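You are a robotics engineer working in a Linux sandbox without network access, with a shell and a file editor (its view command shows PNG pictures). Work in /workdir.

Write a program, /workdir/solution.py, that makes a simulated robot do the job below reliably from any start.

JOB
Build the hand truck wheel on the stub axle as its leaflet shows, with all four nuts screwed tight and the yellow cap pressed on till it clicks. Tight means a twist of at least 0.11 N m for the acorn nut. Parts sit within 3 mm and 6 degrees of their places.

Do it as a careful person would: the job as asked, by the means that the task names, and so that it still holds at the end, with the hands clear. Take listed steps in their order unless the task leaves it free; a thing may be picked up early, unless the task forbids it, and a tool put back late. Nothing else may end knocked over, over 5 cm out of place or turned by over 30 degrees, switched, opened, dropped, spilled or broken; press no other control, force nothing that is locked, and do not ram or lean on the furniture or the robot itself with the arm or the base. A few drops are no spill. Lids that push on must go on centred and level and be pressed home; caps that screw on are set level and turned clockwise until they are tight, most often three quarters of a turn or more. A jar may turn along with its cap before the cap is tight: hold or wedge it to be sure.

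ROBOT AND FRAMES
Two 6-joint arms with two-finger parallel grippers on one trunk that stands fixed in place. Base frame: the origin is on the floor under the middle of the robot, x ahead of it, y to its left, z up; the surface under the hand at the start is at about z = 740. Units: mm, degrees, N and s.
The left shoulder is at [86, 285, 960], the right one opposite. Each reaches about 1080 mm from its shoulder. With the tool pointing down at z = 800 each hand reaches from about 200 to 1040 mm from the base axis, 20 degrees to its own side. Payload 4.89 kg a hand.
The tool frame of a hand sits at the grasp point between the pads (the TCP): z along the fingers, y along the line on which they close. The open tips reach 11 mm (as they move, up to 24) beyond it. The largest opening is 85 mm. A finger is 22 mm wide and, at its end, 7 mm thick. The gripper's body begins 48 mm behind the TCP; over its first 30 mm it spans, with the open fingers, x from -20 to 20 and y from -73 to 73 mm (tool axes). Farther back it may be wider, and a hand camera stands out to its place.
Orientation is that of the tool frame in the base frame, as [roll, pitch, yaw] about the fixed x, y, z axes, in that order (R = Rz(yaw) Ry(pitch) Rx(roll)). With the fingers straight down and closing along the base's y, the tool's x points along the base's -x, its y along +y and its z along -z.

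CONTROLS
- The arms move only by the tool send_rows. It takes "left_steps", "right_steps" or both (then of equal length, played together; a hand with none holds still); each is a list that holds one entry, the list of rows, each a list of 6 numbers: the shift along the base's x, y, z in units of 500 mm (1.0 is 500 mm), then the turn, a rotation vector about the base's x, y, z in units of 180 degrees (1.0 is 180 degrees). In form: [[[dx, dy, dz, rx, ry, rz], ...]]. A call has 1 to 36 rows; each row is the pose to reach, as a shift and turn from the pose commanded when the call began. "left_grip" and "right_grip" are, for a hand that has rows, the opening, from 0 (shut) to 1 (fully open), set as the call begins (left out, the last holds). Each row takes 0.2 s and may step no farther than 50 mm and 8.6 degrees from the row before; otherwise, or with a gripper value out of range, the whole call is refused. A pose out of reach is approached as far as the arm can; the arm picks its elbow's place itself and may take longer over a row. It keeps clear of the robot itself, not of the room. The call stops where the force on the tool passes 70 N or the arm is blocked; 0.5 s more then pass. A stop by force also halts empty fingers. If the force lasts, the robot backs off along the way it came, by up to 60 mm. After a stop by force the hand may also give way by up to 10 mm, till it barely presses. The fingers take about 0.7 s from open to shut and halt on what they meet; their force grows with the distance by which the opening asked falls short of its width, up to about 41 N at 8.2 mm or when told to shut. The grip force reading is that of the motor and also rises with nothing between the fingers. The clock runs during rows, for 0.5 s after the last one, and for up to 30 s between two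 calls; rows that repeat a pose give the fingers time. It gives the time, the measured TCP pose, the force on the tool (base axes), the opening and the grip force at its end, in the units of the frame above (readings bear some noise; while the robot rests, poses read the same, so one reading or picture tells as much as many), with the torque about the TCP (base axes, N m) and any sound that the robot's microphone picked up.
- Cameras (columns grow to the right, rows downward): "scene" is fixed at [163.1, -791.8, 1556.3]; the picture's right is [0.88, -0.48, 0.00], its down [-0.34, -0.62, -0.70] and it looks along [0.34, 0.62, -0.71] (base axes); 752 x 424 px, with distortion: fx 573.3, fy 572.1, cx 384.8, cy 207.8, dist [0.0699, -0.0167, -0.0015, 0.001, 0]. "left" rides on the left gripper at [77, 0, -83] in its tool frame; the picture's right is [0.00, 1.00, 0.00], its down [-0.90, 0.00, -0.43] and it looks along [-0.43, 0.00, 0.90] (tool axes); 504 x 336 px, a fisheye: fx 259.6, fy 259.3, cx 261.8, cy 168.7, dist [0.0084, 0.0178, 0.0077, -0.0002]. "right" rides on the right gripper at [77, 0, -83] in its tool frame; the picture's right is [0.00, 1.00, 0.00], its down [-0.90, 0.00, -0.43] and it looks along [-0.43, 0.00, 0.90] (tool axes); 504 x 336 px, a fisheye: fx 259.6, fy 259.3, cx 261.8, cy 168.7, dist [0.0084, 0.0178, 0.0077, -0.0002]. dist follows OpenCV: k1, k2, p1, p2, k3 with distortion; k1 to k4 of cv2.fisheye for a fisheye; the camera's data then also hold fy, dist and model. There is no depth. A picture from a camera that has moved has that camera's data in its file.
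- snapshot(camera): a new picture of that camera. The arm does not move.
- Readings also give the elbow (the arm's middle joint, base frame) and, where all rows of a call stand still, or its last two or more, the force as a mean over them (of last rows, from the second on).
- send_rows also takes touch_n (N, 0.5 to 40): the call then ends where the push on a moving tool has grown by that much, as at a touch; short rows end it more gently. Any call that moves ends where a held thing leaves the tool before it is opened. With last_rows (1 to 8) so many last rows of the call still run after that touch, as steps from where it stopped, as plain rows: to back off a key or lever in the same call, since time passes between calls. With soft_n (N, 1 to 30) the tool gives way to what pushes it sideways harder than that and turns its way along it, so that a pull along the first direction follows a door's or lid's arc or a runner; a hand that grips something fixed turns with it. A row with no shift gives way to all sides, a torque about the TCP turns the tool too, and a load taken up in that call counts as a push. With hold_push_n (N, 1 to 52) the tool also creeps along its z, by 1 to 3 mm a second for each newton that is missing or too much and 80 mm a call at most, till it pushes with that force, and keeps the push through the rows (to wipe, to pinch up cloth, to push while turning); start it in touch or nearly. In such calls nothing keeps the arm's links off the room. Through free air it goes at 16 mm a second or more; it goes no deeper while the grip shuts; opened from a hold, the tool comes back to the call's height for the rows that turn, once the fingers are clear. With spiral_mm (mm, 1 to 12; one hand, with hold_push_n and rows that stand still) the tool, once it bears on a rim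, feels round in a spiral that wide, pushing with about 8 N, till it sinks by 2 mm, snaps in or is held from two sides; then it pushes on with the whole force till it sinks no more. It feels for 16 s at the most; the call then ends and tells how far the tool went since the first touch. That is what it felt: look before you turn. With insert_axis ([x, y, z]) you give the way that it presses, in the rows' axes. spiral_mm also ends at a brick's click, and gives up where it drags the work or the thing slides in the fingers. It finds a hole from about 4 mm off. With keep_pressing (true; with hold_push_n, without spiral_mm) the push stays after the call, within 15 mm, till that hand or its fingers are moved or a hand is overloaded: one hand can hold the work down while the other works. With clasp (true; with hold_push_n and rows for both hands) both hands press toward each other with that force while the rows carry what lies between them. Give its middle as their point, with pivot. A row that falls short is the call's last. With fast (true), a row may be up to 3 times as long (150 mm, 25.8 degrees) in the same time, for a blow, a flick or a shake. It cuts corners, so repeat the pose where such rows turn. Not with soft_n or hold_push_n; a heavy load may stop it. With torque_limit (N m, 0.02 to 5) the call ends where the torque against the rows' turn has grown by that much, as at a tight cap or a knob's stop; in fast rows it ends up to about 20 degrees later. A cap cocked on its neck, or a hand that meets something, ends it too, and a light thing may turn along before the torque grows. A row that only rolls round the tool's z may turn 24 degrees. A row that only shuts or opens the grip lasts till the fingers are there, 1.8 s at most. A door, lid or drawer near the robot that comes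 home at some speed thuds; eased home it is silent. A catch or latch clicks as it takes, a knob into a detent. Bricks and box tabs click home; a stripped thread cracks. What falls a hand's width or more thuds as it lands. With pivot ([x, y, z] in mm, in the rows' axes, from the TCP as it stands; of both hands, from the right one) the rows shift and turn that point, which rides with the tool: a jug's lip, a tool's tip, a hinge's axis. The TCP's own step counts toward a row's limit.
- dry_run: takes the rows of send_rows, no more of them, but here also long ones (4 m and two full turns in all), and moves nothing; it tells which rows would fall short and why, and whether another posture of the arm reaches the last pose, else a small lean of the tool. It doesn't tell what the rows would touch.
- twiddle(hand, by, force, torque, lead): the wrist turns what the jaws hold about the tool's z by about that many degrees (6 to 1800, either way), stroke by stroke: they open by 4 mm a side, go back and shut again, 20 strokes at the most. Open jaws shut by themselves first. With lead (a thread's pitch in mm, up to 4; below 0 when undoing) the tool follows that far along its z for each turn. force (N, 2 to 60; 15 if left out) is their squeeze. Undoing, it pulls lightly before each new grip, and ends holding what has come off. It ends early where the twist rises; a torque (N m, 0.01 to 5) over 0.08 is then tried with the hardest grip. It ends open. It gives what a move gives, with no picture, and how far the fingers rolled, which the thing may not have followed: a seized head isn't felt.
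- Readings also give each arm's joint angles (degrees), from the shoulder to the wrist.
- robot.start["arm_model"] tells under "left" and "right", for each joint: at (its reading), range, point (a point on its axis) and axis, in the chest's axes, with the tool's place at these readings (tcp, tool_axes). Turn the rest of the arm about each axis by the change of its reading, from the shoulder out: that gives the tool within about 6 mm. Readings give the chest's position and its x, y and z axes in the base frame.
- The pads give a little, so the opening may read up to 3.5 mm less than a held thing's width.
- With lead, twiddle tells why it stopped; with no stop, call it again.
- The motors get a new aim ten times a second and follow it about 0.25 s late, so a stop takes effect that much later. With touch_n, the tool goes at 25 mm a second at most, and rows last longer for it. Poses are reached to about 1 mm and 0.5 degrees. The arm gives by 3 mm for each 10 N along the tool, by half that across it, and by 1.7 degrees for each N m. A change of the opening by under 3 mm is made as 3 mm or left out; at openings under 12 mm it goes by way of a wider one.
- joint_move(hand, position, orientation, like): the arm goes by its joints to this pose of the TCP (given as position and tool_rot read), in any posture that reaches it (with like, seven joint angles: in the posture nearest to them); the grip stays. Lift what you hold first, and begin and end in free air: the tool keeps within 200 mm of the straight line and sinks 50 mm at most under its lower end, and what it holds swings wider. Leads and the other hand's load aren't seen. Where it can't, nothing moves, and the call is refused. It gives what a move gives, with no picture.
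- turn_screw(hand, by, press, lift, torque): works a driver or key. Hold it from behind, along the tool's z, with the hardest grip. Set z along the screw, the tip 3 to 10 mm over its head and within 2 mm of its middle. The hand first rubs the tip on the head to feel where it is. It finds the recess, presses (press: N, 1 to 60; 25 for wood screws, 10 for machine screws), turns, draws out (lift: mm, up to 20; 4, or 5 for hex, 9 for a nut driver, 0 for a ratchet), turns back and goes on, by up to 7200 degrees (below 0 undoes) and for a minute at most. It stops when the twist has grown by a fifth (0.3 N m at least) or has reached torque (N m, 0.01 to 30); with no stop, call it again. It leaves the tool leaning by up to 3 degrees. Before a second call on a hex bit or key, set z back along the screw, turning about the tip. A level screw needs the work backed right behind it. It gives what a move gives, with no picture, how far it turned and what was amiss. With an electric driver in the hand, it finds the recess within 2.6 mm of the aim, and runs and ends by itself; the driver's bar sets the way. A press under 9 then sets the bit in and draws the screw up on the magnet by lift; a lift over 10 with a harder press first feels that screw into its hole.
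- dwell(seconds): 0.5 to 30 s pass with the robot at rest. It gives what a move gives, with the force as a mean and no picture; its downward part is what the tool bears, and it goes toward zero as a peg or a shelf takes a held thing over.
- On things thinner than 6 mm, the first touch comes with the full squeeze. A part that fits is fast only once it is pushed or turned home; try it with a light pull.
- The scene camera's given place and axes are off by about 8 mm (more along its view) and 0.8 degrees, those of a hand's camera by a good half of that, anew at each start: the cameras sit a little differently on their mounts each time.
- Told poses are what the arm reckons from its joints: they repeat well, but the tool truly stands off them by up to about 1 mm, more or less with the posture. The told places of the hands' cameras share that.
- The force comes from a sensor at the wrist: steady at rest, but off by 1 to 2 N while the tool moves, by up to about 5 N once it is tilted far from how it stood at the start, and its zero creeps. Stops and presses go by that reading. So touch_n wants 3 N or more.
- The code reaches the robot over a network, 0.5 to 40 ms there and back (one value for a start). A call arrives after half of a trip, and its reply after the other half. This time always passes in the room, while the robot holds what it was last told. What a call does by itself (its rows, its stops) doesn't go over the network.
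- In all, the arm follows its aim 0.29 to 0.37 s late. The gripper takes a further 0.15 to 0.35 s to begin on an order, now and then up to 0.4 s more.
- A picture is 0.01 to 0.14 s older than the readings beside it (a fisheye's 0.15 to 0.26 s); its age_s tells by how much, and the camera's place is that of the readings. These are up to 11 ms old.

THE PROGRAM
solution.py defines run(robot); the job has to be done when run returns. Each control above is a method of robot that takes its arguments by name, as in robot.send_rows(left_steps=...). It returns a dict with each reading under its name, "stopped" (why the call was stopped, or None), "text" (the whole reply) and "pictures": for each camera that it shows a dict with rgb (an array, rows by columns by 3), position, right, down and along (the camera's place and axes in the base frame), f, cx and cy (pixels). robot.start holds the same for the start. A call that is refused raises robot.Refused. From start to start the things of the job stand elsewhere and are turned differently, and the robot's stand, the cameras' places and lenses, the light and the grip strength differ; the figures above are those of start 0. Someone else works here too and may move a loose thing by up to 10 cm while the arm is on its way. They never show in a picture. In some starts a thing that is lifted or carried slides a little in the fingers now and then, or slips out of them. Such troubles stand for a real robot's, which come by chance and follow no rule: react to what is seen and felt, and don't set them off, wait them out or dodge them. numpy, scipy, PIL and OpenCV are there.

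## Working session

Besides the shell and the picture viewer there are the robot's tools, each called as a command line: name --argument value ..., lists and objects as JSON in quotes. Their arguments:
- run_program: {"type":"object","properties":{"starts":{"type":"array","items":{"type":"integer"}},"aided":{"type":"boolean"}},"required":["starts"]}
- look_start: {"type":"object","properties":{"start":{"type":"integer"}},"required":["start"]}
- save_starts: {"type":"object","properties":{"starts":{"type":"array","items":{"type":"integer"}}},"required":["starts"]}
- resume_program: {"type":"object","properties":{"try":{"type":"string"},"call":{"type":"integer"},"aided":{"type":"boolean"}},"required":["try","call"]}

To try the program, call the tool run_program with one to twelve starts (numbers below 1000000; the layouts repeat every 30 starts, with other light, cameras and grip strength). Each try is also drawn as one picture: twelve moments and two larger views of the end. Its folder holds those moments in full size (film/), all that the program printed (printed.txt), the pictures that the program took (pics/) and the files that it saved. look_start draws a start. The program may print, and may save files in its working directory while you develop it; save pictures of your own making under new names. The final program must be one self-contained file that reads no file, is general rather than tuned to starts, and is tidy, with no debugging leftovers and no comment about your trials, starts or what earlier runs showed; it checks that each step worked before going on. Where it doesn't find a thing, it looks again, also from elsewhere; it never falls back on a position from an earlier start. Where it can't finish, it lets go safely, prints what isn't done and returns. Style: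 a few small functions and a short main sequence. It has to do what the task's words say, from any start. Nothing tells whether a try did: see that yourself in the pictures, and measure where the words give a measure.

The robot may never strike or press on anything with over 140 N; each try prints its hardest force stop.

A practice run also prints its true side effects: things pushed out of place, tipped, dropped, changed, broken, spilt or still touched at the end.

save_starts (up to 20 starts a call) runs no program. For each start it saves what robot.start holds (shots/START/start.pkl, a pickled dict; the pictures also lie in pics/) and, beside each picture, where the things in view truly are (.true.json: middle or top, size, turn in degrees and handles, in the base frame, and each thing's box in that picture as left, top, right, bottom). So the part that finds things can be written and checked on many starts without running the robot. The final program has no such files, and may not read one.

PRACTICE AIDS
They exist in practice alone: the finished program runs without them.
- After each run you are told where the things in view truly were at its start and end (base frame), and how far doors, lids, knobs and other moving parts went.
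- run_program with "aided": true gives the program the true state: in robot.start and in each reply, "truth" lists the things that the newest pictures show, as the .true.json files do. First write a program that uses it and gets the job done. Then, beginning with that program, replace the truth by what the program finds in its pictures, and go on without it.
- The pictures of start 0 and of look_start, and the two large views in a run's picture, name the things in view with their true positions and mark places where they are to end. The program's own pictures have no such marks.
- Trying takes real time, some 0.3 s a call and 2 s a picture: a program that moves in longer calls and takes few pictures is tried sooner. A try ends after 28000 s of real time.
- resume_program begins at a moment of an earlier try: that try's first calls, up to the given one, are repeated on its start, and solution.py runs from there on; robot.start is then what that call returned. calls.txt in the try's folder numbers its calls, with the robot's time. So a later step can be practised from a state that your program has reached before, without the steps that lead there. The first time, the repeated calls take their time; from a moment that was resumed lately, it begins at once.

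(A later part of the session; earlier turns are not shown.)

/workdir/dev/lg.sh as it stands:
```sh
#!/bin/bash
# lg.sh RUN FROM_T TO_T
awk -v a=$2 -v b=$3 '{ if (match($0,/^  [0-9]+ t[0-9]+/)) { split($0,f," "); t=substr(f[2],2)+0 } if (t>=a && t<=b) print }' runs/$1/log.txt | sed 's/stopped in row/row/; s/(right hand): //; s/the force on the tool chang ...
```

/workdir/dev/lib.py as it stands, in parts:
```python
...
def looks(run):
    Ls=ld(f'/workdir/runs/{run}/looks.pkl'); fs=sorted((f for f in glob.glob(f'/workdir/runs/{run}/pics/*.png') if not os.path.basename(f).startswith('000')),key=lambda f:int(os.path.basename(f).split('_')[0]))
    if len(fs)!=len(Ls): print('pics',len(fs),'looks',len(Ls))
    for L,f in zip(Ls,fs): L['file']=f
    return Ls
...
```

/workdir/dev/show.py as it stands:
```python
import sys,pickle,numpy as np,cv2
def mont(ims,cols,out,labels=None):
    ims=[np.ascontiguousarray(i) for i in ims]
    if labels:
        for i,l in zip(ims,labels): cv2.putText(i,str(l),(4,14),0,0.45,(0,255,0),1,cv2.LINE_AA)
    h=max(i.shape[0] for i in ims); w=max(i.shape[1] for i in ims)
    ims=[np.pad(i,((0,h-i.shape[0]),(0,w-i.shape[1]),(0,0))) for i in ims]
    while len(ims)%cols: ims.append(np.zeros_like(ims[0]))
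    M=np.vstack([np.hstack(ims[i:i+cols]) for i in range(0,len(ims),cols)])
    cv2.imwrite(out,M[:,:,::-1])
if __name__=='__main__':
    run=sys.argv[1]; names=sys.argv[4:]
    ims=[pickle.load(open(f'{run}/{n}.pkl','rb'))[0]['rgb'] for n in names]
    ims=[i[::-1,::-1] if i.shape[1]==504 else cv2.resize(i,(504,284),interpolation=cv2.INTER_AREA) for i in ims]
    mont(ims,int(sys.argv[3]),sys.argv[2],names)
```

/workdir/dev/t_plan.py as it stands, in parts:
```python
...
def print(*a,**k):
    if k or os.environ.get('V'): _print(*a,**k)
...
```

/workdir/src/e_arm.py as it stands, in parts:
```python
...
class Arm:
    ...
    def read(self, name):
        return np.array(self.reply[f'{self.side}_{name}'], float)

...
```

```bash
cd /workdir; dev/lg.sh 018_start54 60 215 170 | grep -v "go.travel" | head -60
```

```text
 FIT calibrate #63 moved [ 0.88 -0.93  0.  ] turned [ 0.    0.   -0.29] len 4451 sharp 1.84 (([ 566.04, -198.99,  740.  ]), (-0.3), ([-0.78,  0.93,  2.61, -0.42,  0.25,  
==== mount (Step(kind='collar', seat=14, entry=98, ledge=29, drive=0.0, stud=None),) call 63 t62 rim[ 475. -646.]0.95 hub[ 523. -444.]0.93 tire[577.   6.]0.91 cap[ 677. -
EXAMINE collar [ 455.16 -166.06  751.  ] 0.78 for collar
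  69 t75 r look_at.spin 4  p[ 455.6 -166.3  824.5] F[0.  1.  0.2] Tz0.03 gap85.2 q[16, 14, 127, 141, 90, -74]   
 MEASURE #70 merit 19.8 sharp 1.60 collar c[ 454.65 -165.5   747.88] tilt 0.0 yaw 1.9 dir -180 | err [-0.35  1.5  -0.12] true tilt 0 yaw -128.0
 FIT recognise #70 moved [-0.03 -0.03  0.  ] turned [ 0.    0.   -0.07] len 543 sharp 1.60 collar c[ 454.62 -165.53  748.  ] tilt 0.0 yaw 1.8 dir -180 | err [-0.38  1.47 
TAKE collar [ 454.62 -165.53  748.  ] aside=False
  73 t80 r take.lower 7 {'touch_n': 6} p[ 454.3 -166.   768. ] F[-0.1  0.7  0.3] Tz0.01 gap45.1 q[16, 22, 129, 151, 90, -76]   
  74 t82 r take.grip 1 {'grip': 0} p[ 454.4 -165.9  768. ] F[0.2 0.5 0. ] Tz0.0 gap25.6 q[16, 22, 129, 151, 90, -76]   
 FIT aim #77 moved [-0.08  0.25  1.26] turned [ 0.84 -0.04 -0.  ] len 280 sharp 1.20 collar c[ 564.88 -198.57  861.36] tilt 0.8 yaw 90.4 dir 94 | err [-0.12  1.43  1.36] 
  78 t86 r mount.aim 1  p[ 565.6 -197.9  880. ] F[-0.2  0.5 -0.4] Tz0.01 gap25.6 q[10, 18, 111, 128, 91, -80]   
  79 t88 r slip_on.lower 24 {'touch_n': 7} p[ 565.  -197.9  861.5] F[-1.3  0.1 -0.8] Tz0.02 gap25.6 q[10, 19, 112, 131, 91, -80] row 9 TOUCH   
  80 t111 r mount.slip_on 1 {'hold_push_n': 10, 'spiral_mm': 4} p[ 564.  -198.6  788.4] F[-7.5 -3.  11.6] Tz-0.11 gap25.6 q[10, 27, 116, 144, 90, -81]   
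!!! the collar does not go on
  83 t117 r let_go.lower 5 {'touch_n': 4} p[406.5 -72.  768. ] F[-0.1  0.3  1.3] Tz0.02 gap25.6 q[30, 24, 125, 148, 91, -61] row 4 TOUCH   
  84 t118 r let_go.grip 1 {'grip': 40} p[406.5 -72.  768. ] F[0.2 0.4 0.6] Tz0.03 gap40.8 q[30, 24, 125, 148, 91, -61]   
EXAMINE collar [405.74 -72.53 749.26] 1.00 for collar
  89 t123 r look_at.spin 4  p[405.8 -72.7 823. ] F[0.  0.1 0.3] Tz0.01 gap84.8 q[29, 17, 124, 140, 90, 29]   
 MEASURE #90 merit 19.8 sharp 1.59 collar c[406.52 -72.08 749.16] tilt 0.0 yaw 1.6 dir -180 | err [-0.48  0.92  1.16] true tilt 0 yaw -129.0
 FIT recognise #90 moved [0.25 0.24 0.  ] turned [ 0.    0.   -0.13] len 545 sharp 1.56 collar c[406.77 -71.84 748.  ] tilt 0.0 yaw 1.5 dir -180 | err [-0.23  1.16  0.  ]
TAKE collar [406.77 -71.84 748.  ] aside=False
  93 t128 r take.lower 7 {'touch_n': 6} p[406.7 -71.6 767.9] F[0.3 0.9 0.2] Tz0.02 gap44.9 q[29, 24, 126, 150, 90, -2]   
  94 t130 r take.grip 1 {'grip': 0} p[406.6 -71.6 767.9] F[0.2 0.9 0.3] Tz0.02 gap24.4 q[29, 24, 126, 150, 90, -2]   
 FIT aim #97 moved [-0.01  0.06  0.92] turned [ 0.79 -0.02 -0.  ] len 268 sharp 1.08 collar c[ 565.05 -198.08  861.62] tilt 1.0 yaw 89.9 dir 95 | err [-0.95  1.92  0.62] 
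  98 t134 r mount.aim 1  p[ 565.1 -198.1  880.6] F[-0.2  0.5 -0.1] Tz0.02 gap24.4 q[10, 18, 111, 128, 90, -80]   
  99 t137 r slip_on.lower 23 {'touch_n': 7} p[ 564.9 -197.7  861.5] F[-0.1  0.7 -0.6] Tz0.01 gap24.0 q[10, 19, 112, 131, 90, -80] row 9 TOUCH   
  100 t148 r mount.slip_on 1 {'hold_push_n': 10, 'spiral_mm': 4} p[ 564.5 -197.6  788.3] F[ 1.7 -0.1  1.2] Tz0.03 gap24.0 q[10, 27, 115, 142, 90, -80] row 1 it sank and b
!!! the collar does not go on
  103 t154 r let_go.lower 5 {'touch_n': 4} p[ 354.7 -148.   768.2] F[0.6 0.3 0.6] Tz0.03 gap24.0 q[24, 16, 140, 156, 91, -96] row 5 TOUCH   
  104 t155 r let_go.grip 1 {'grip': 40} p[ 354.7 -148.   768.2] F[0.4 0.2 0.3] Tz0.03 gap40.0 q[24, 16, 140, 156, 91, -96]   
EXAMINE collar [ 354.87 -148.2   749.22] 1.00 for collar
  109 t160 r look_at.spin 4  p[ 354.4 -148.2  823. ] F[ 0.9  0.6 -0.4] Tz0.02 gap85.2 q[23, 6, 138, 144, 90, -22]   
 MEASURE #110 merit 20.1 sharp 1.61 collar c[ 355.45 -147.93  748.76] tilt 0.0 yaw -0.3 dir -180 | err [-0.55  1.07  0.76] true tilt 0 yaw -39.0
 FIT recognise #110 moved [-0.02  0.22  0.  ] turned [ 0.    0.   -0.03] len 542 sharp 1.59 collar c[ 355.43 -147.7   748.  ] tilt 0.0 yaw -0.3 dir -180 | err [-0.57  1.3
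TAKE collar [ 355.43 -147.7   748.  ] aside=False
  113 t166 r take.lower 7 {'touch_n': 6} p[ 355.9 -147.5  768. ] F[0.9 0.7 0.3] Tz0.03 gap45.1 q[23, 16, 140, 156, 90, 23]   
  114 t167 r take.grip 1 {'grip': 0} p[ 355.9 -147.5  768. ] F[0.9 0.8 0.3] Tz0.02 gap25.6 q[23, 16, 140, 156, 90, 23]   
 FIT aim #117 moved [-0.01  0.64  1.01] turned [ 0.46 -0.    0.  ] len 279 sharp 1.11 collar c[ 564.82 -197.79  861.91] tilt 0.3 yaw 89.9 dir 69 | err [-0.18  1.21  0.91]
  118 t172 r mount.aim 1  p[ 565.  -198.1  879.8] F[ 0.1  0.8 -0.4] Tz0.02 gap25.6 q[10, 18, 111, 128, 90, -80]   
  119 t174 r slip_on.lower 22 {'touch_n': 7} p[ 564.9 -198.2  861.7] F[-0.6  0.1 -0.2] Tz0.0 gap25.6 q[10, 19, 112, 131, 90, -80] row 9 TOUCH   
  120 t184 r mount.slip_on 1 {'hold_push_n': 10, 'spiral_mm': 4} p[ 564.  -198.9  788.4] F[1.3 0.9 0.8] Tz0.01 gap25.6 q[10, 27, 115, 142, 90, -80] row 1 it sank and bear
!!! the collar does not go on
  123 t190 r let_go.lower 5 {'touch_n': 4} p[380.2 -98.5 768. ] F[0.4 0.4 0.2] Tz0.04 gap25.6 q[28, 21, 131, 152, 90, -62] row 5 TOUCH   
  124 t191 r let_go.grip 1 {'grip': 40} p[380.2 -98.5 768. ] F[0.6 0.1 0. ] Tz0.03 gap40.4 q[28, 21, 131, 152, 90, -62]   
EXAMINE collar [380.19 -98.06 749.  ] 1.00 for collar
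  129 t197 r look_at.spin 4  p[380.  -98.5 822.5] F[0.2 0.6 0.1] Tz0.02 gap85.2 q[28, 13, 130, 142, 90, -62]   
 MEASURE #130 merit 19.5 sharp 1.56 collar c[380.53 -98.19 748.6 ] tilt 0.0 yaw -0.6 dir -180 | err [-0.47  1.81  0.6 ] true tilt 0 yaw 52.0
 FIT recognise #130 moved [-0.11  0.12  0.  ] turned [0.   0.   0.12] len 550 sharp 1.54 collar c[380.41 -98.07 748.  ] tilt 0.0 yaw -0.4 dir -180 | err [-0.59  1.93  0. 
TAKE collar [380.41 -98.07 748.  ] aside=False
  133 t202 r take.lower 7 {'touch_n': 6} p[380.8 -97.8 768.8] F[0.7 0.6 0.3] Tz0.05 gap45.1 q[28, 21, 131, 152, 90, -76]   
  134 t204 r take.grip 1 {'grip': 0} p[380.7 -97.8 768.8] F[0.6 0.5 0.3] Tz0.05 gap25.6 q[28, 21, 131, 152, 90, -76]   
 FIT aim #137 moved [-0.34  0.48  0.35] turned [-0.23 -0.21 -0.  ] len 276 sharp 1.38 collar c[ 565.23 -197.12  861.25] tilt 0.2 yaw -0.0 dir -9 | err [0.23 0.88 0.25] tr
  138 t210 r mount.aim 1  p[ 565.  -198.6  881.8] F[0.2 0.6 0.1] Tz0.0 gap25.6 q[10, 17, 111, 128, 90, 10]   
  139 t215 r slip_on.lower 23 {'touch_n': 7} p[ 565.6 -198.9  791.4] F[0.2 0.9 0.1] Tz0.01 gap25.6 q[10, 27, 115, 142, 90, 10]   
```

```bash
cd /workdir; dev/lg.sh 018_start59 1110 1260 200 | grep -v "go.travel.*fast" | grep -v look_at | head -90
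```

```text
  732 t1110 r take.lower 7 {'touch_n': 6} p[ 919.9 -379.5  767.6] F[ 1.  -1.7  1.4] Tz0.06 gap49.1 q[-10, 65, 46, 107, 75, -103]   
  733 t1112 r take.grip 1 {'grip': 0} p[ 920.2 -379.3  767.8] F[ 0.6 -1.9  1.4] Tz0.03 gap28.4 q[-10, 65, 46, 107, 75, -103]   
  735 t1117 r go.travel 21  p[ 855.  -453.8  782.5] F[ 1.  -1.3  1.9] Tz0.07 gap28.0 q[-17, 54, 64, 114, 76, -107]   
  736 t1119 r let_go.lower 5 {'touch_n': 4} p[ 854.6 -453.5  768.1] F[ 0.6 -1.9  2.3] Tz0.03 gap28.0 q[-17, 55, 64, 115, 76, -107] row 5 TOUCH   
  737 t1120 r let_go.grip 1 {'grip': 44} p[ 854.6 -453.5  768.1] F[ 0.8 -1.8  1.3] Tz0.05 gap44.0 q[-17, 55, 64, 115, 76, -107]   
EXAMINE cap [ 854.79 -449.74  751.3 ] 1.00 for cap
  739 t1122 r go.travel 1  p[ 854.9 -453.8  793.8] F[ 0.  -1.7  1.5] Tz0.02 gap44.0 q[-17, 53, 64, 113, 76, -107]   
 MEASURE #743 merit 12.6 sharp 1.01 sleeve c[ 853.79 -453.19  753.25] tilt 0.0 yaw 0.9 dir -180 | err [ 238.79 -303.19  -42.75] true tilt 0 yaw 147.0
 MEASURE #743 merit 17.0 sharp 1.75 cap c[ 853.81 -449.25  751.85] tilt 0.0 yaw 0.5 dir -180 | err [-1.19  0.75  0.85] true tilt 0 yaw -160.0
 FIT recognise #743 moved [-0.05  0.22  0.  ] turned [0.   0.   0.02] len 292 sharp 1.73 cap c[ 853.76 -449.04  751.  ] tilt 0.0 yaw 0.6 dir -180 | err [-1.24  0.96  0.  ] true tilt 0 yaw -160.0
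TAKE cap [ 853.76 -449.04  751.  ] aside=False
  746 t1130 r take.lower 7 {'touch_n': 6} p[ 853.8 -449.   766.9] F[ 0.1 -0.9  0.4] Tz0.03 gap49.1 q[-12, 54, 66, 121, 90, -147]   
  747 t1132 r take.grip 1 {'grip': 0} p[ 853.8 -449.   766.9] F[-0.1 -0.7  0.7] Tz0.04 gap28.0 q[-12, 54, 66, 121, 90, -147]   
  749 t1134 r go.travel 18  p[ 746.4 -316.1  826.3] F[-0.2 -1.1 -0.4] Tz0.03 gap0.0 q[-2, 38, 87, 125, 90, -155] row 9 the held thing left the tool; the commanded   
!!! the cap slipped out of the fingers
  750 t1135 r recover.grip 1 {'grip': 40} p[ 746.3 -316.   826.2] F[ 0.4 -1.1  0.6] Tz0.05 gap40.0 q[-2, 38, 87, 125, 90, -155]   
  752 t1136 r go.travel 1  p[ 746.7 -316.1  860.6] F[-0.2 -0.8  0.2] Tz0.03 gap40.0 q[-2, 35, 86, 121, 90, -155]   
EXAMINE cap [ 864.42 -354.16  805.  ] 0.58 for cap
 MEASURE #761 merit 13.1 sharp 1.19 sleeve c[ 880.16 -354.3   755.45] tilt 0.0 yaw 0.6 dir -180 | err [ 265.16 -204.3   -40.55] true tilt 0 yaw 147.0
 MEASURE #761 merit 16.9 sharp 1.43 cap c[ 882.99 -350.95  745.18] tilt 180.0 yaw 179.9 dir -180 | err [-0.01  1.05 -5.82] true tilt 0 yaw -155.0
TAKE cap [ 882.99 -350.95  745.18] aside=False
!!! there is no way to grip the cap
EXAMINE cap [ 882.99 -350.95  745.18] 1.00 for cap
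  763 t1147 r go.travel 1  p[ 864.6 -380.3  915.8] F[ 0.9 -2.7  0. ] Tz0.06 gap84.8 q[-13, 48, 56, 100, 70, -13]   
 MEASURE #767 merit 11.6 sharp 1.03 sleeve c[ 870.76 -358.47  761.68] tilt 0.0 yaw 1.2 dir -180 | err [ 255.76 -208.47  -34.32] true tilt 0 yaw 147.0
 MEASURE #767 merit 14.1 sharp 1.58 cap c[ 881.79 -351.45  751.55] tilt 0.0 yaw -3.3 dir -180 | err [-1.21  0.55  0.55] true tilt 0 yaw -155.0
 FIT recognise #767 moved [0.63 0.2  0.  ] turned [ 0.    0.   -0.29] len 240 sharp 1.60 cap c[ 882.42 -351.25  751.  ] tilt 0.0 yaw -3.6 dir -180 | err [-0.58  0.75  0.  ] true tilt 0 yaw -155.0
TAKE cap [ 882.42 -351.25  751.  ] aside=False
!!! there is no way to grip the cap
EXAMINE cap [ 882.42 -351.25  751.  ] 1.00 for cap
  769 t1152 r go.travel 1  p[ 802.8 -350.8  852.9] F[1.1 2.2 1.1] Tz-0.23 gap84.8 q[-6, 39, 105, 184, 86, -95]   
 MEASURE #773 merit 10.8 sharp 0.95 sleeve c[ 876.51 -368.99  765.13] tilt 0.0 yaw 0.9 dir -180 | err [ 261.51 -218.99  -30.87] true tilt 0 yaw 147.0
 MEASURE #773 merit 16.2 sharp 1.82 cap c[ 881.61 -352.78  751.83] tilt 0.0 yaw 0.5 dir -180 | err [-1.39 -0.78  0.83] true tilt 0 yaw -155.0
 FIT recognise #773 moved [0.42 0.78 0.  ] turned [ 0.    0.   -0.03] len 237 sharp 1.83 cap c[ 882.03 -352.    751.  ] tilt 0.0 yaw 0.4 dir -180 | err [-0.97 -0.    0.  ] true tilt 0 yaw -155.0
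TAKE cap [ 882.03 -352.    751.  ] aside=False
!!! there is no way to grip the cap
EXAMINE cap [ 882.03 -352.    751.  ] 1.00 for cap
 MEASURE #778 merit 13.6 sharp 1.20 sleeve c[ 879.79 -356.04  753.99] tilt 0.0 yaw -1.3 dir -180 | err [ 264.79 -206.04  -42.01] true tilt 0 yaw 147.0
 MEASURE #778 merit 16.7 sharp 1.89 cap c[ 882.49 -351.61  751.13] tilt 0.0 yaw -0.3 dir -180 | err [-0.51  0.39  0.13] true tilt 0 yaw -155.0
 FIT recognise #778 moved [0.02 0.08 0.  ] turned [0.   0.   0.02] len 233 sharp 1.89 cap c[ 882.51 -351.53  751.  ] tilt 0.0 yaw -0.3 dir -180 | err [-0.49  0.47  0.  ] true tilt 0 yaw -155.0
TAKE cap [ 882.51 -351.53  751.  ] aside=False
!!! there is no way to grip the cap
EXAMINE cap [ 882.51 -351.53  751.  ] 1.00 for cap
  780 t1162 r go.travel 2  p[ 851.6 -381.9  958.6] F[ 1.  -0.6  0.7] Tz0.05 gap84.8 q[-12, 37, 73, 121, 73, -145]   
 MEASURE #784 merit 13.7 sharp 1.22 sleeve c[ 876.9  -354.42  754.87] tilt 0.0 yaw 0.8 dir -180 | err [ 261.9  -204.42  -41.13] true tilt 0 yaw 147.0
 MEASURE #784 merit 15.5 sharp 1.74 cap c[ 881.99 -351.43  751.02] tilt 0.0 yaw 0.2 dir -180 | err [-1.01  0.57  0.02] true tilt 0 yaw -155.0
 FIT recognise #784 moved [0.02 0.01 0.  ] turned [0.   0.   0.02] len 233 sharp 1.75 cap c[ 882.01 -351.42  751.  ] tilt 0.0 yaw 0.2 dir -180 | err [-0.99  0.58  0.  ] true tilt 0 yaw -155.0
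TAKE cap [ 882.01 -351.42  751.  ] aside=False
!!! there is no way to grip the cap
EXAMINE cap [ 882.01 -351.42  751.  ] 1.00 for cap
  786 t1168 r go.travel 2  p[ 851.8 -382.4  957.9] F[ 0.8 -0.5  1.2] Tz0.03 gap84.8 q[-12, 37, 73, 121, 73, 34]   
 MEASURE #790 merit 10.3 sharp 0.91 sleeve c[ 862.82 -353.5   758.1 ] tilt 0.0 yaw -0.7 dir -180 | err [ 247.82 -203.5   -37.9 ] true tilt 0 yaw 147.0
 MEASURE #790 merit 11.1 sharp 1.10 cap c[ 876.8  -354.55  751.59] tilt 92.2 yaw 161.9 dir 99 | err [-6.2  -2.55  0.59] true tilt 0 yaw -155.0
 FIT recognise #790 moved [-3.19  1.25  0.  ] turned [-0.    0.   -1.01] len 400 sharp 1.03 cap c[ 873.42 -353.34  755.  ] tilt 90.0 yaw -172.4 dir 98 | err [-9.58 -1.34  4.  ] true tilt 0 yaw -155.0
TAKE cap [ 873.42 -353.34  755.  ] aside=False
  792 t1173 r go.travel 1  p[ 801.6 -351.9  860.8] F[0.7 2.2 1. ] Tz-0.26 gap84.8 q[-6, 38, 105, 183, 86, 85]   
  794 t1180 r take.lower 7 {'touch_n': 6} p[ 875.2 -364.2  771.4] F[ 0.6 -2.3  1.4] Tz0.02 gap40.7 q[-12, 60, 56, 107, 67, -112]   
  795 t1181 r take.grip 1 {'grip': 0} p[ 875.3 -364.5  771.8] F[ 1.1 -2.7  2.8] Tz0.05 gap28.0 q[-12, 60, 56, 106, 67, -112]   
  796 DRY right hand would fall short: row 27, 28, 29 (row 27: joint 6 at its end (1 is at the shoulder); short by 4.0 mm and 119.0 degrees; another posture of the arm reaches the last pose)
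  797 DRY right hand would fall short: row 27, 28, 29 (row 27: joint 6 at its end (1 is at the shoulder); short by 3.0 mm and 114.0 degrees; another posture of the arm reaches the last pose)
  798 DRY right hand would fall short: row 27, 28, 29 (row 27: joint 6 at its end (1 is at the shoulder); short by 3.0 mm and 118.0 degrees; another posture of the arm reaches the last pose)
  799 DRY right hand would fall short: row 27, 28, 29 (row 27: joint 3 at its end (1 is at the shoulder); short by 5.0 mm and 308.0 degrees; another posture of the arm reaches the last pose)
  800 DRY right hand would fall short: row 27, 28, 29, 30, 31, 32 (row 27: joint 6 at its end (1 is at the shoulder); short by 4.0 mm and 110.0 degrees; another posture of the arm reaches the last pos
  801 DRY right hand would fall short: row 27, 28, 29 (row 27: joint 6 at its end (1 is at the shoulder); short by 4.0 mm and 122.0 degrees; another posture of the arm reaches the last pose)
  802 DRY right hand would fall short: row 27, 28, 29 (row 27: joint 6 at its end (1 is at the shoulder); short by 4.0 mm and 121.0 degrees; another posture of the arm reaches the last pose)
  803 DRY right hand would fall short: row 27, 28, 29, 30, 31, 32 (row 27: joint 6 at its end (1 is at the shoulder); short by 3.0 mm and 112.0 degrees; another posture of the arm reaches the last pos
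  804 DRY right hand would fall short: row 27, 28, 29 (row 27: joint 6 at its end (1 is at the shoulder); short by 3.0 mm and 116.0 degrees; another posture of the arm reaches the last pose)
  806 t1184 r go.travel 34  p[ 874.8 -364.2  940.7] F[ 1.2 -2.1  0.8] Tz0.06 gap0.0 q[-12, 51, 46, 89, 67, -112] row 6 the held thing left the tool; the commanded  thud 
!!! the cap slipped out of the fingers
  807 t1185 r recover.grip 1 {'grip': 40} p[ 874.8 -364.1  940.8] F[ 0.8 -2.1  1.1] Tz0.03 gap40.0 q[-12, 51, 46, 88, 67, -112]   
  809 t1186 r go.travel 2  p[ 875.  -364.1 1023.2] F[ 0.9 -2.5  1. ] Tz0.04 gap40.0 q[-12, 50, 35, 77, 67, -112]   
EXAMINE cap [ 813.86 -429.84  751.  ] 1.00 for cap
 MEASURE #818 merit 15.8 sharp 1.28 sleeve c[ 812.91 -431.4   752.28] tilt 0.0 yaw -0.2 dir -180 | err [ 197.91 -281.4   -43.72] true tilt 0 yaw 147.0
 MEASURE #818 merit 26.4 sharp 1.96 cap c[ 810.91 -427.61  752.98] tilt 180.0 yaw -178.5 dir -180 | err [-0.09  1.39  1.98] true tilt 180 yaw 61.0
 FIT recognise #818 moved [ 0.46 -0.39  0.  ] turned [-0.    0.    0.37] len 659 sharp 1.82 cap c[ 811.37 -428.    751.  ] tilt 180.0 yaw -178.1 dir -180 | err [0.37 1.   0.  ] true tilt 180 yaw 61.0
TAKE cap [ 811.37 -428.    751.  ] aside=False
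!!! there is no way to grip the cap
EXAMINE cap [ 811.37 -428.    751.  ] 1.00 for cap
 MEASURE #823 merit 14.9 sharp 1.20 sleeve c[ 812.76 -430.23  755.27] tilt 0.0 yaw 1.3 dir -180 | err [ 197.76 -280.23  -40.73] true tilt 0 yaw 147.0
 MEASURE #823 merit 25.9 sharp 1.93 cap c[ 810.75 -427.99  751.99] tilt 180.0 yaw -179.0 dir -180 | err [-0.25  1.01  0.99] true tilt 180 yaw 61.0
 FIT recognise #823 moved [0.31 0.01 0.  ] turned [0.   0.   0.11] len 655 sharp 1.90 cap c[ 811.06 -427.98  751.  ] tilt 180.0 yaw -178.9 dir -180 | err [0.06 1.02 0.  ] true tilt 180 yaw 61.0
TAKE cap [ 811.06 -427.98  751.  ] aside=False
!!! there is no way to grip the cap
EXAMINE cap [ 811.06 -427.98  751.  ] 1.00 for cap
 MEASURE #828 merit 16.3 sharp 1.29 sleeve c[ 807.34 -430.73  761.13] tilt 0.0 yaw -0.4 dir -180 | err [ 192.34 -280.73  -34.87] true tilt 0 yaw 147.0
 MEASURE #828 merit 27.3 sharp 2.04 cap c[ 810.34 -427.67  751.67] tilt 180.0 yaw -180.0 dir 180 | err [-0.66  1.33  0.67] true tilt 180 yaw 61.0
 FIT recognise #828 moved [0.14 0.15 0.  ] turned [ 0.   -0.    0.12] len 662 sharp 2.03 cap c[ 810.48 -427.51  751.  ] tilt 180.0 yaw -179.8 dir -180 | err [-0.52  1.49  0.  ] true tilt 180 yaw 61.0
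TAKE cap [ 810.48 -427.51  751.  ] aside=False
!!! there is no way to grip the cap
EXAMINE cap [ 810.48 -427.51  751.  ] 1.00 for cap
```

View /workdir/runs/018_start59/film.png

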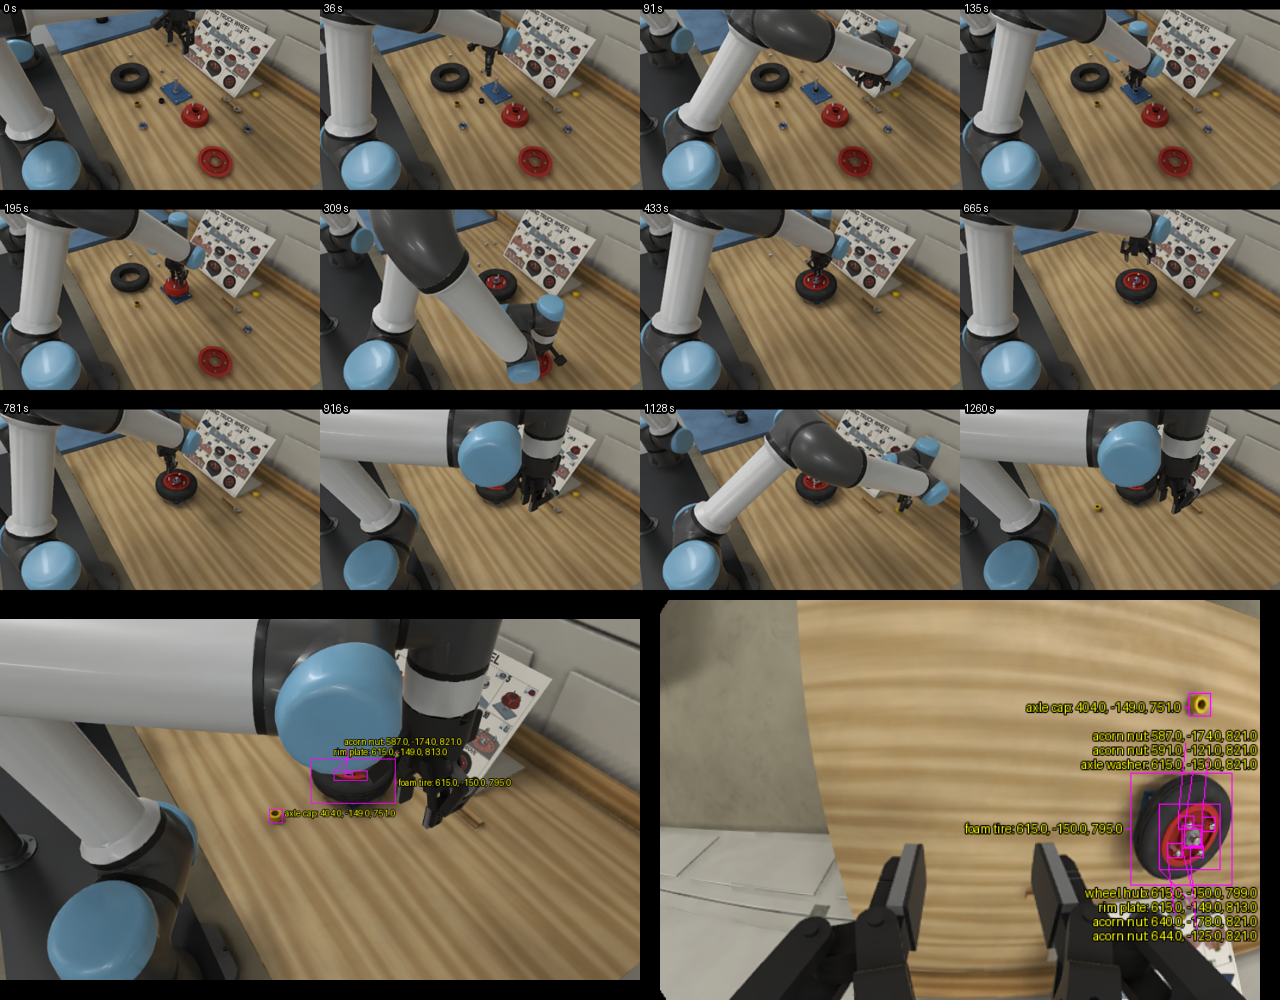

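```bash
cd /workdir; dev/lg.sh 018_start59 620 745 180 | grep -v "go.travel.*fast" | grep -v look_at | grep -v "MEASURE.*washer" | head -70
```

```text
  414 t622 r screw_down.spin 36 {'torque_limit': 0.06} p[ 587.2 -176.3  845.7] F[-0.7 -1.1  0.3] Tz-0.02 gap12.7 q[11, 24, 108, 132, 89, -78] row 11 TORQUE
  415 t623 r tighten.spin 1  p[ 586.8 -176.1  845.7] F[-0.7  0.3  1. ] Tz0.03 gap12.7 q[11, 24, 108, 132, 88, -76]   
  416 t624 r tighten.spin 1  p[ 586.5 -176.1  845.6] F[-1.5  1.   0.9] Tz0.09 gap12.7 q[11, 24, 108, 132, 88, -73]   
  417 t624 r tighten.spin 1  p[ 586.4 -176.2  845.6] F[-2.   0.5  0.3] Tz0.09 gap12.7 q[11, 24, 108, 132, 88, -71]   
  418 t625 r tighten.spin 1  p[ 586.3 -176.3  845.5] F[-3.   0.6  1.1] Tz0.13 gap12.7 q[11, 24, 108, 132, 88, -68]   
  419 t626 r tighten.spin 1  p[ 586.2 -176.3  845.5] F[-3.6  1.6  0.3] Tz0.14 gap12.7 q[11, 24, 108, 132, 88, -66]   
  420 t627 r tighten.spin 1  p[ 585.8 -176.   845.2] F[-3.8  1.9  0.8] Tz0.17 gap12.7 q[11, 24, 108, 132, 88, -63]   
  421 t628 r tighten.spin 1  p[ 585.6 -175.6  845.4] F[-5.4  0.9  1.4] Tz0.2 gap12.7 q[11, 24, 108, 132, 88, -61]   
  422 t628 r tighten.spin 1  p[ 585.4 -175.7  845.3] F[-6.   2.7  1.5] Tz0.23 gap12.7 q[11, 24, 108, 132, 88, -59]   
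  423 t629 r tighten.spin 1  p[ 586.3 -176.1  845.1] F[-4.9 -1.2  1.7] Tz0.07 gap12.7 q[11, 24, 108, 132, 89, -60]   
SCREWED 2178.971074156409
  424 t630 r mount.straighten 2  p[ 586.3 -176.4  845. ] F[-3.6  0.4  0.1] Tz0.12 gap12.7 q[11, 24, 108, 132, 89, -60]   
  425 t631 r mount.grip 1 {'grip': 22} p[ 587.5 -175.9  845.5] F[-0.3 -0.2  0.1] Tz0.01 gap22.0 q[11, 24, 108, 132, 89, -60]   
==== mount (Step(kind='nut', seat=69.5, entry=85, ledge=0.0, drive=7.5, stud=1),) call 425 t631 cap[ 921. -377.]0.94 nut[809. 235.]0.84 nut[855. 215.]0.64 nut[818. -89.]0.34 bearin
EXAMINE nut [ 613.4  -150.51  831.5 ] 0.86 for nut
  427 t633 r go.travel 1  p[ 586.9 -176.2  858.7] F[-0.4 -0.3  0. ] Tz0.0 gap22.0 q[11, 22, 108, 130, 89, -60]   
 MEASURE #431 merit 14.7 sharp 1.41 nut c[ 611.45 -146.56  829.32] tilt 90.2 yaw -74.2 dir 15 | err [25.45 26.44  8.32] true tilt 0 yaw -138.0
TAKE nut [ 611.45 -146.56  829.37] aside=False
  434 t642 r take.lower 7 {'touch_n': 6} p[ 600.9 -149.4  850.3] F[0.2 1.1 1.7] Tz-0.09 gap32.3 q[13, 24, 121, 170, 89, -2]   
  435 t644 r take.grip 1 {'grip': 0} p[ 601.7 -153.4  850.6] F[  3.5 -10.8   1.7] Tz-0.05 gap15.5 q[13, 24, 121, 170, 90, -2]   
  436 t646 r take.grip 1 {'grip': 32} p[ 601.7 -153.4  850.5] F[0.1 1.2 1.9] Tz-0.08 gap32.3 q[13, 24, 121, 170, 90, -2]   
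!!! the fingers missed the nut
EXAMINE nut [ 611.45 -146.56  829.37] 1.00 for nut
  438 t647 r go.travel 1  p[ 601.  -149.5  874.2] F[0.3 0.6 1.1] Tz-0.08 gap32.3 q[14, 21, 121, 167, 89, -2]   
 MEASURE #442 merit 15.4 sharp 1.46 nut c[ 610.14 -149.84  832.74] tilt 84.5 yaw -75.2 dir 20 | err [24.14 23.16 11.74] true tilt 0 yaw -138.0
TAKE nut [ 610.09 -149.86  831.63] aside=False
  445 t656 r take.lower 7 {'touch_n': 6} p[ 599.7 -153.9  852.1] F[1.3 0.4 1.8] Tz-0.03 gap32.3 q[12, 23, 122, 170, 87, -7]   
  446 t657 r take.grip 1 {'grip': 0} p[ 600.1 -155.4  852. ] F[ 2.2 -2.5  1.7] Tz-0.09 gap15.3 q[12, 23, 122, 170, 87, -7]   
  448 t658 r go.travel 27  p[ 596.2 -156.2  881.5] F[1.1 1.7 1.2] Tz-0.11 gap0.0 q[11, 19, 122, 166, 85, -6] row 3 the held thing left the tool; the commanded   
!!! the nut slipped out of the fingers
  449 t660 r recover.grip 1 {'grip': 23} p[ 596.3 -156.6  880.9] F[1.4 0.5 1.1] Tz-0.03 gap22.8 q[11, 19, 122, 166, 85, -6]   
  451 t661 r go.travel 1  p[ 596.5 -156.5  888.1] F[0.7 1.  1.1] Tz-0.08 gap22.8 q[11, 18, 122, 164, 85, -6]   
EXAMINE nut [ 614.54 -149.41  837.5 ] 0.75 for nut
 MEASURE #460 merit 16.7 sharp 1.56 nut c[ 614.99 -149.77  832.72] tilt 0.0 yaw 5.2 dir -180 | err [28.99 23.23 11.72] true tilt 0 yaw -138.0
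TAKE nut [ 614.99 -149.77  832.72] aside=False
  463 t675 r take.lower 7 {'touch_n': 6} p[ 615.  -149.8  848.2] F[ 0.  -0.2  1.3] Tz0.02 gap31.6 q[13, 28, 101, 129, 90, 8]   
  464 t677 r take.grip 1 {'grip': 0} p[ 615.  -149.8  848.2] F[-0.1 -1.3  1.1] Tz0.24 gap15.5 q[13, 28, 101, 129, 90, 8]   
  465 t678 r take.grip 1 {'grip': 32} p[ 615.  -149.8  848.2] F[-0.1 -0.2  0.8] Tz0.01 gap32.3 q[13, 28, 101, 129, 90, 8]   
!!! the fingers missed the nut
EXAMINE nut [ 614.99 -149.77  832.72] 1.00 for nut
  467 t679 r go.travel 1  p[ 615.  -149.9  858.4] F[0.1 0.  0.6] Tz0.02 gap32.3 q[13, 27, 101, 128, 90, 8]   
 MEASURE #471 merit 15.1 sharp 1.43 nut c[ 610.31 -150.05  832.59] tilt 87.0 yaw -145.3 dir 25 | err [24.31 22.95 11.59] true tilt 0 yaw -138.0
TAKE nut [ 610.3  -150.06  832.  ] aside=False
  474 t689 r take.lower 7 {'touch_n': 6} p[ 600.3 -154.7  852.7] F[0.8 1.2 1.5] Tz-0.05 gap32.1 q[11, 23, 122, 169, 84, -12]   
  475 t690 r take.grip 1 {'grip': 0} p[ 601.2 -156.3  852.7] F[ 3.1 -4.1  1.3] Tz-0.06 gap14.4 q[11, 23, 122, 169, 84, -13]   
  477 t691 r go.travel 24  p[ 596.5 -158.4  881.3] F[1.2 0.3 1.2] Tz-0.01 gap0.0 q[10, 19, 122, 164, 83, -12] row 3 the held thing left the tool; the commanded   
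!!! the nut slipped out of the fingers
  478 t693 r recover.grip 1 {'grip': 23} p[ 596.4 -158.3  881.4] F[1.1 0.4 0.6] Tz-0.02 gap22.8 q[10, 19, 122, 164, 83, -12]   
  480 t694 r go.travel 1  p[ 596.7 -158.4  905.7] F[1.1 0.5 1.5] Tz-0.04 gap22.8 q[10, 16, 120, 160, 83, -12]   
EXAMINE nut [ 615.86 -149.88  831.5 ] 0.88 for nut
 MEASURE #489 merit 15.2 sharp 1.44 nut c[ 610.43 -150.6   833.75] tilt 85.7 yaw -154.9 dir 20 | err [24.43 22.4  12.75] true tilt 0 yaw -138.0
EXAMINE nut [ 639.86 -179.88  813.5 ] 0.59 for nut
 MEASURE #494 merit 12.9 sharp 1.01 nut c[ 633.12 -175.76  814.75] tilt 180.0 yaw 176.1 dir -180 | err [47.12 -2.76 -6.25] true tilt 0 yaw -138.0
EXAMINE nut [ 590.54 -119.41  819.5 ] 0.63 for nut
 MEASURE #499 merit 13.6 sharp 1.24 nut c[ 592.09 -115.6   821.99] tilt 0.0 yaw -0.2 dir -180 | err [-52.91  10.4    0.99] true tilt 0 yaw -50.0
TAKE nut [ 592.09 -115.6   821.99] aside=False
  502 t720 r take.lower 7 {'touch_n': 6} p[ 592.1 -115.1  839.5] F[-1.2  0.8  5.2] Tz0.02 gap31.6 q[17, 28, 102, 130, 90, 77]   
  503 t722 r take.grip 1 {'grip': 0} p[ 592.5 -114.8  839.6] F[-0.9  1.4  5.2] Tz0.03 gap7.1 q[17, 28, 102, 130, 90, 77]   
  504 t724 r take.grip 1 {'grip': 32} p[ 592.4 -114.8  839.8] F[-0.7 -0.3  1.1] Tz0.01 gap32.1 q[17, 28, 102, 130, 90, 77]   
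!!! the fingers missed the nut
EXAMINE nut [ 592.09 -115.6   821.99] 1.00 for nut
  506 t725 r go.travel 1  p[ 591.7 -115.9  858.4] F[-0.4  0.2 -0.1] Tz0.01 gap31.6 q[17, 26, 102, 128, 90, 77]   
 MEASURE #510 merit 13.2 sharp 1.22 nut c[ 590.66 -114.76  817.73] tilt 0.0 yaw 1.0 dir -180 | err [ 7.66 56.24 -3.27] true tilt 0 yaw -144.0
EXAMINE nut [808.53 234.51 751.  ] 0.84 for nut
 MEASURE #515 merit 13.3 sharp 1.27 nut c[805.99 235.02 749.42] tilt 91.1 yaw 41.1 dir -19 | err [-2.01  0.02  2.42] true tilt 90 yaw -109.0
 FIT recognise #515 moved [1.23 0.22 0.  ] turned [ 0.    0.   -1.31] len 438 sharp 1.15 nut c[807.31 235.48 747.5 ] tilt 90.0 yaw 69.7 dir -20 | err [-0.69  0.48  0.5 ] true tilt 
TAKE nut [807.31 235.48 747.5 ] aside=False
```

```bash
cd /workdir; dev/lg.sh 018_start54 325 375 200 | grep -v "go.travel" | grep -v look_at | head -24; dev/lg.sh 018_start54 1110 1150 200 | grep -v "go.travel" | grep -v look_at | grep -v "MEASURE.*nut"| head -24; cat > /tmp/t.py <<'EOF'
exec(open('/workdir/dev/lib.py').read())
run='018_start59'; Ls={L['n']:L for L in looks(run)}
ns=[n for n in Ls if 752<n<830]; print(ns)
ims=[np.array(Image.open(Ls[n]['file']).convert('RGB'))[::-1,::-1] for n in (ns[0],ns[1],ns[3],ns[5],ns[7],ns[-3])]
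Image.fromarray(np.vstack([np.hstack(ims[i:i+3]) for i in (0,3)])).save('out/a.png')
EOF
python3 /tmp/t.py
```

```text
  212 t326 r mount.grip 1 {'grip': 50} p[ 564.9 -198.1  831.3] F[0.1 0.7 0.5] Tz0.0 gap50.4 q[9, 22, 114, 136, 90, 100]   
 FIT is_on #216 moved [ 0.04 -0.31 -1.41] turned [-0.34  0.2  -0.09] len 1386 sharp 1.59 hub c[ 565.3  -198.21  798.09] tilt 0.4 yaw -0.1 dir -120 | err [ 0.3   1.79 -0.91] true tilt 0 yaw -90.0
==== mount (Step(kind='sleeve', seat=44, entry=98, ledge=79, drive=0.0, stud=None),) call 216 t329 cap[730. -73.]1.00 rim[ 475. -646.]0.95 tire[577.   6.]0.91 nut[491. 218.]0.91 nut[539. 172.]0.87 nut
EXAMINE cap [730.33 -72.91 750.8 ] 1.00 for sleeve
 MEASURE #221 merit 11.9 sharp 1.11 sleeve c[727.5  -72.07 752.66] tilt 92.0 yaw 23.2 dir -20 | err [350.5  212.93   0.66] true tilt 0 yaw 166.0
 MEASURE #221 merit 15.7 sharp 1.60 cap c[731.36 -71.88 750.8 ] tilt 0.0 yaw -0.8 dir -180 | err [-0.64  2.12 -0.2 ] true tilt 0 yaw 87.0
 FIT recognise #221 moved [-0.03  0.03  0.  ] turned [ 0.    0.   -0.16] len 302 sharp 1.60 cap c[731.33 -71.84 751.  ] tilt 0.0 yaw -1.0 dir -180 | err [-0.67  2.16  0.  ] true tilt 0 yaw 87.0
!!! no sleeve found
EXAMINE sleeve [ 377.16 -284.06  751.  ] 0.69 for sleeve
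 MEASURE #248 merit 17.6 sharp 1.41 sleeve c[ 376.82 -284.06  751.31] tilt 0.0 yaw -0.4 dir -180 | err [-0.18  0.94 -0.69] true tilt 0 yaw 166.0
 MEASURE #248 merit 11.2 sharp 0.82 cap c[ 380.82 -281.82  755.69] tilt 180.0 yaw -178.0 dir -180 | err [-351.18 -207.82    4.69] true tilt 0 yaw 87.0
 FIT recognise #248 moved [-0.22  0.09  0.  ] turned [0.   0.   0.21] len 556 sharp 1.39 sleeve c[ 376.6  -283.98  752.  ] tilt 0.0 yaw -0.2 dir -180 | err [-0.4   1.02  0.  ] true tilt 0 yaw 166.0
TAKE sleeve [ 376.6  -283.98  752.  ] aside=False
  251 t370 r take.lower 7 {'touch_n': 6} p[ 376.7 -284.   771.8] F[0.1 0.6 0.2] Tz0.01 gap42.4 q[0, 10, 148, 159, 90, 45]   
  252 t372 r take.grip 1 {'grip': 0} p[ 376.7 -284.   771.8] F[0.2 0.8 0.5] Tz0.02 gap21.1 q[0, 10, 148, 159, 90, 46]   
 FIT aim #255 moved [-0.06  0.53  0.21] turned [-0.49  0.61  0.  ] len 228 sharp 1.60 sleeve c[ 565.7  -197.23  864.81] tilt 0.9 yaw -0.3 dir -154 | err [ 0.7   0.77 -0.19] true tilt 1 yaw -159.0
 MEASURE #688 merit 17.5 sharp 1.53 washer c[ 721.81 -443.74  752.39] tilt 47.6 yaw 179.7 dir -0 | err [ 0.81  2.26 -0.61] true tilt 49 yaw -87.0
 FIT recognise #688 moved [-0.1  -0.05  0.  ] turned [ 0.   -0.    0.43] len 544 sharp 1.53 washer c[ 721.71 -443.8   752.83] tilt 47.6 yaw -179.9 dir 0 | err [ 0.71  2.2  -0.17] true tilt 49 yaw -87.
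TAKE washer [ 721.71 -443.8   752.83] aside=False
  689 DRY right hand would fall short: row 11, 12, 13, 14, 15, 16, 17, 18 (row 11: joint 6 at its end (1 is at the shoulder); short by 1.0 mm and 102.0 degrees; another posture of the arm reaches the 
  690 DRY right hand would fall short: row 11, 12, 13, 14, 15, 16, 17, 18 (row 11: joint 6 at its end (1 is at the shoulder); short by 1.0 mm and 102.0 degrees; another posture of the arm reaches the 
  693 t1120 r take.lower 7 {'touch_n': 6} p[ 717.9 -443.8  774.3] F[0.4 0.8 3.2] Tz0.01 gap43.6 q[-16, 37, 109, 163, 85, -15]   
  694 t1122 r take.grip 1 {'grip': 0} p[ 717.6 -443.3  777.8] F[-0.7  3.1 10.5] Tz0.0 gap0.0 q[-16, 36, 109, 163, 85, -15]   
  695 t1124 r take.grip 1 {'grip': 43} p[ 717.4 -443.4  778.3] F[ 1.1  1.1 -1.1] Tz-0.05 gap42.8 q[-16, 36, 109, 163, 85, -15]   
!!! the fingers missed the washer
EXAMINE washer [ 721.71 -443.8   752.83] 1.00 for washer
 MEASURE #701 merit 23.8 sharp 2.05 washer c[ 714.86 -441.28  750.04] tilt 35.6 yaw 179.9 dir 0 | err [0.86 1.72 0.04] true tilt 32 yaw -86.0
 FIT recognise #701 moved [-0.12 -0.02  0.  ] turned [-0.    0.   -0.04] len 568 sharp 2.04 washer c[ 714.74 -441.3   750.53] tilt 35.6 yaw 179.8 dir -0 | err [0.74 1.7  0.53] true tilt 32 yaw -86.0
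TAKE washer [ 714.74 -441.3   750.53] aside=False
  704 t1135 r take.lower 7 {'touch_n': 6} p[ 703.4 -441.7  766.4] F[ 2.2  0.6 -0.6] Tz-0.02 gap42.8 q[-18, 41, 121, 196, 80, -15]   
  705 t1137 r take.grip 1 {'grip': 0} p[ 702.8 -441.8  767.3] F[1.  0.6 2.5] Tz-0.14 gap31.6 q[-18, 41, 121, 196, 80, -15]   
 FIT aim #708 moved [-0.24  0.13 -0.25] turned [-1.07  0.    0.  ] len 306 sharp 1.80 washer c[ 564.43 -197.88  853.97] tilt 1.2 yaw 89.9 dir -95 | err [-0.57  2.12 -0.03] true tilt 3 yaw 5.0
  709 t1142 r mount.aim 1  p[ 565.5 -198.8  875.5] F[ 0.8  0.4 -1. ] Tz0.02 gap31.6 q[9, 18, 111, 129, 89, -81]   
  710 t1145 r slip_on.lower 12 {'touch_n': 7} p[ 565.2 -198.4  855.9] F[-1.9  2.9 -2.2] Tz0.0 gap31.6 q[9, 20, 112, 132, 89, -81] row 9 TOUCH   
[754, 756, 759, 761, 765, 767, 771, 773, 776, 778, 782, 784, 788, 790, 811, 813, 816, 818, 821, 823, 826, 828]
```

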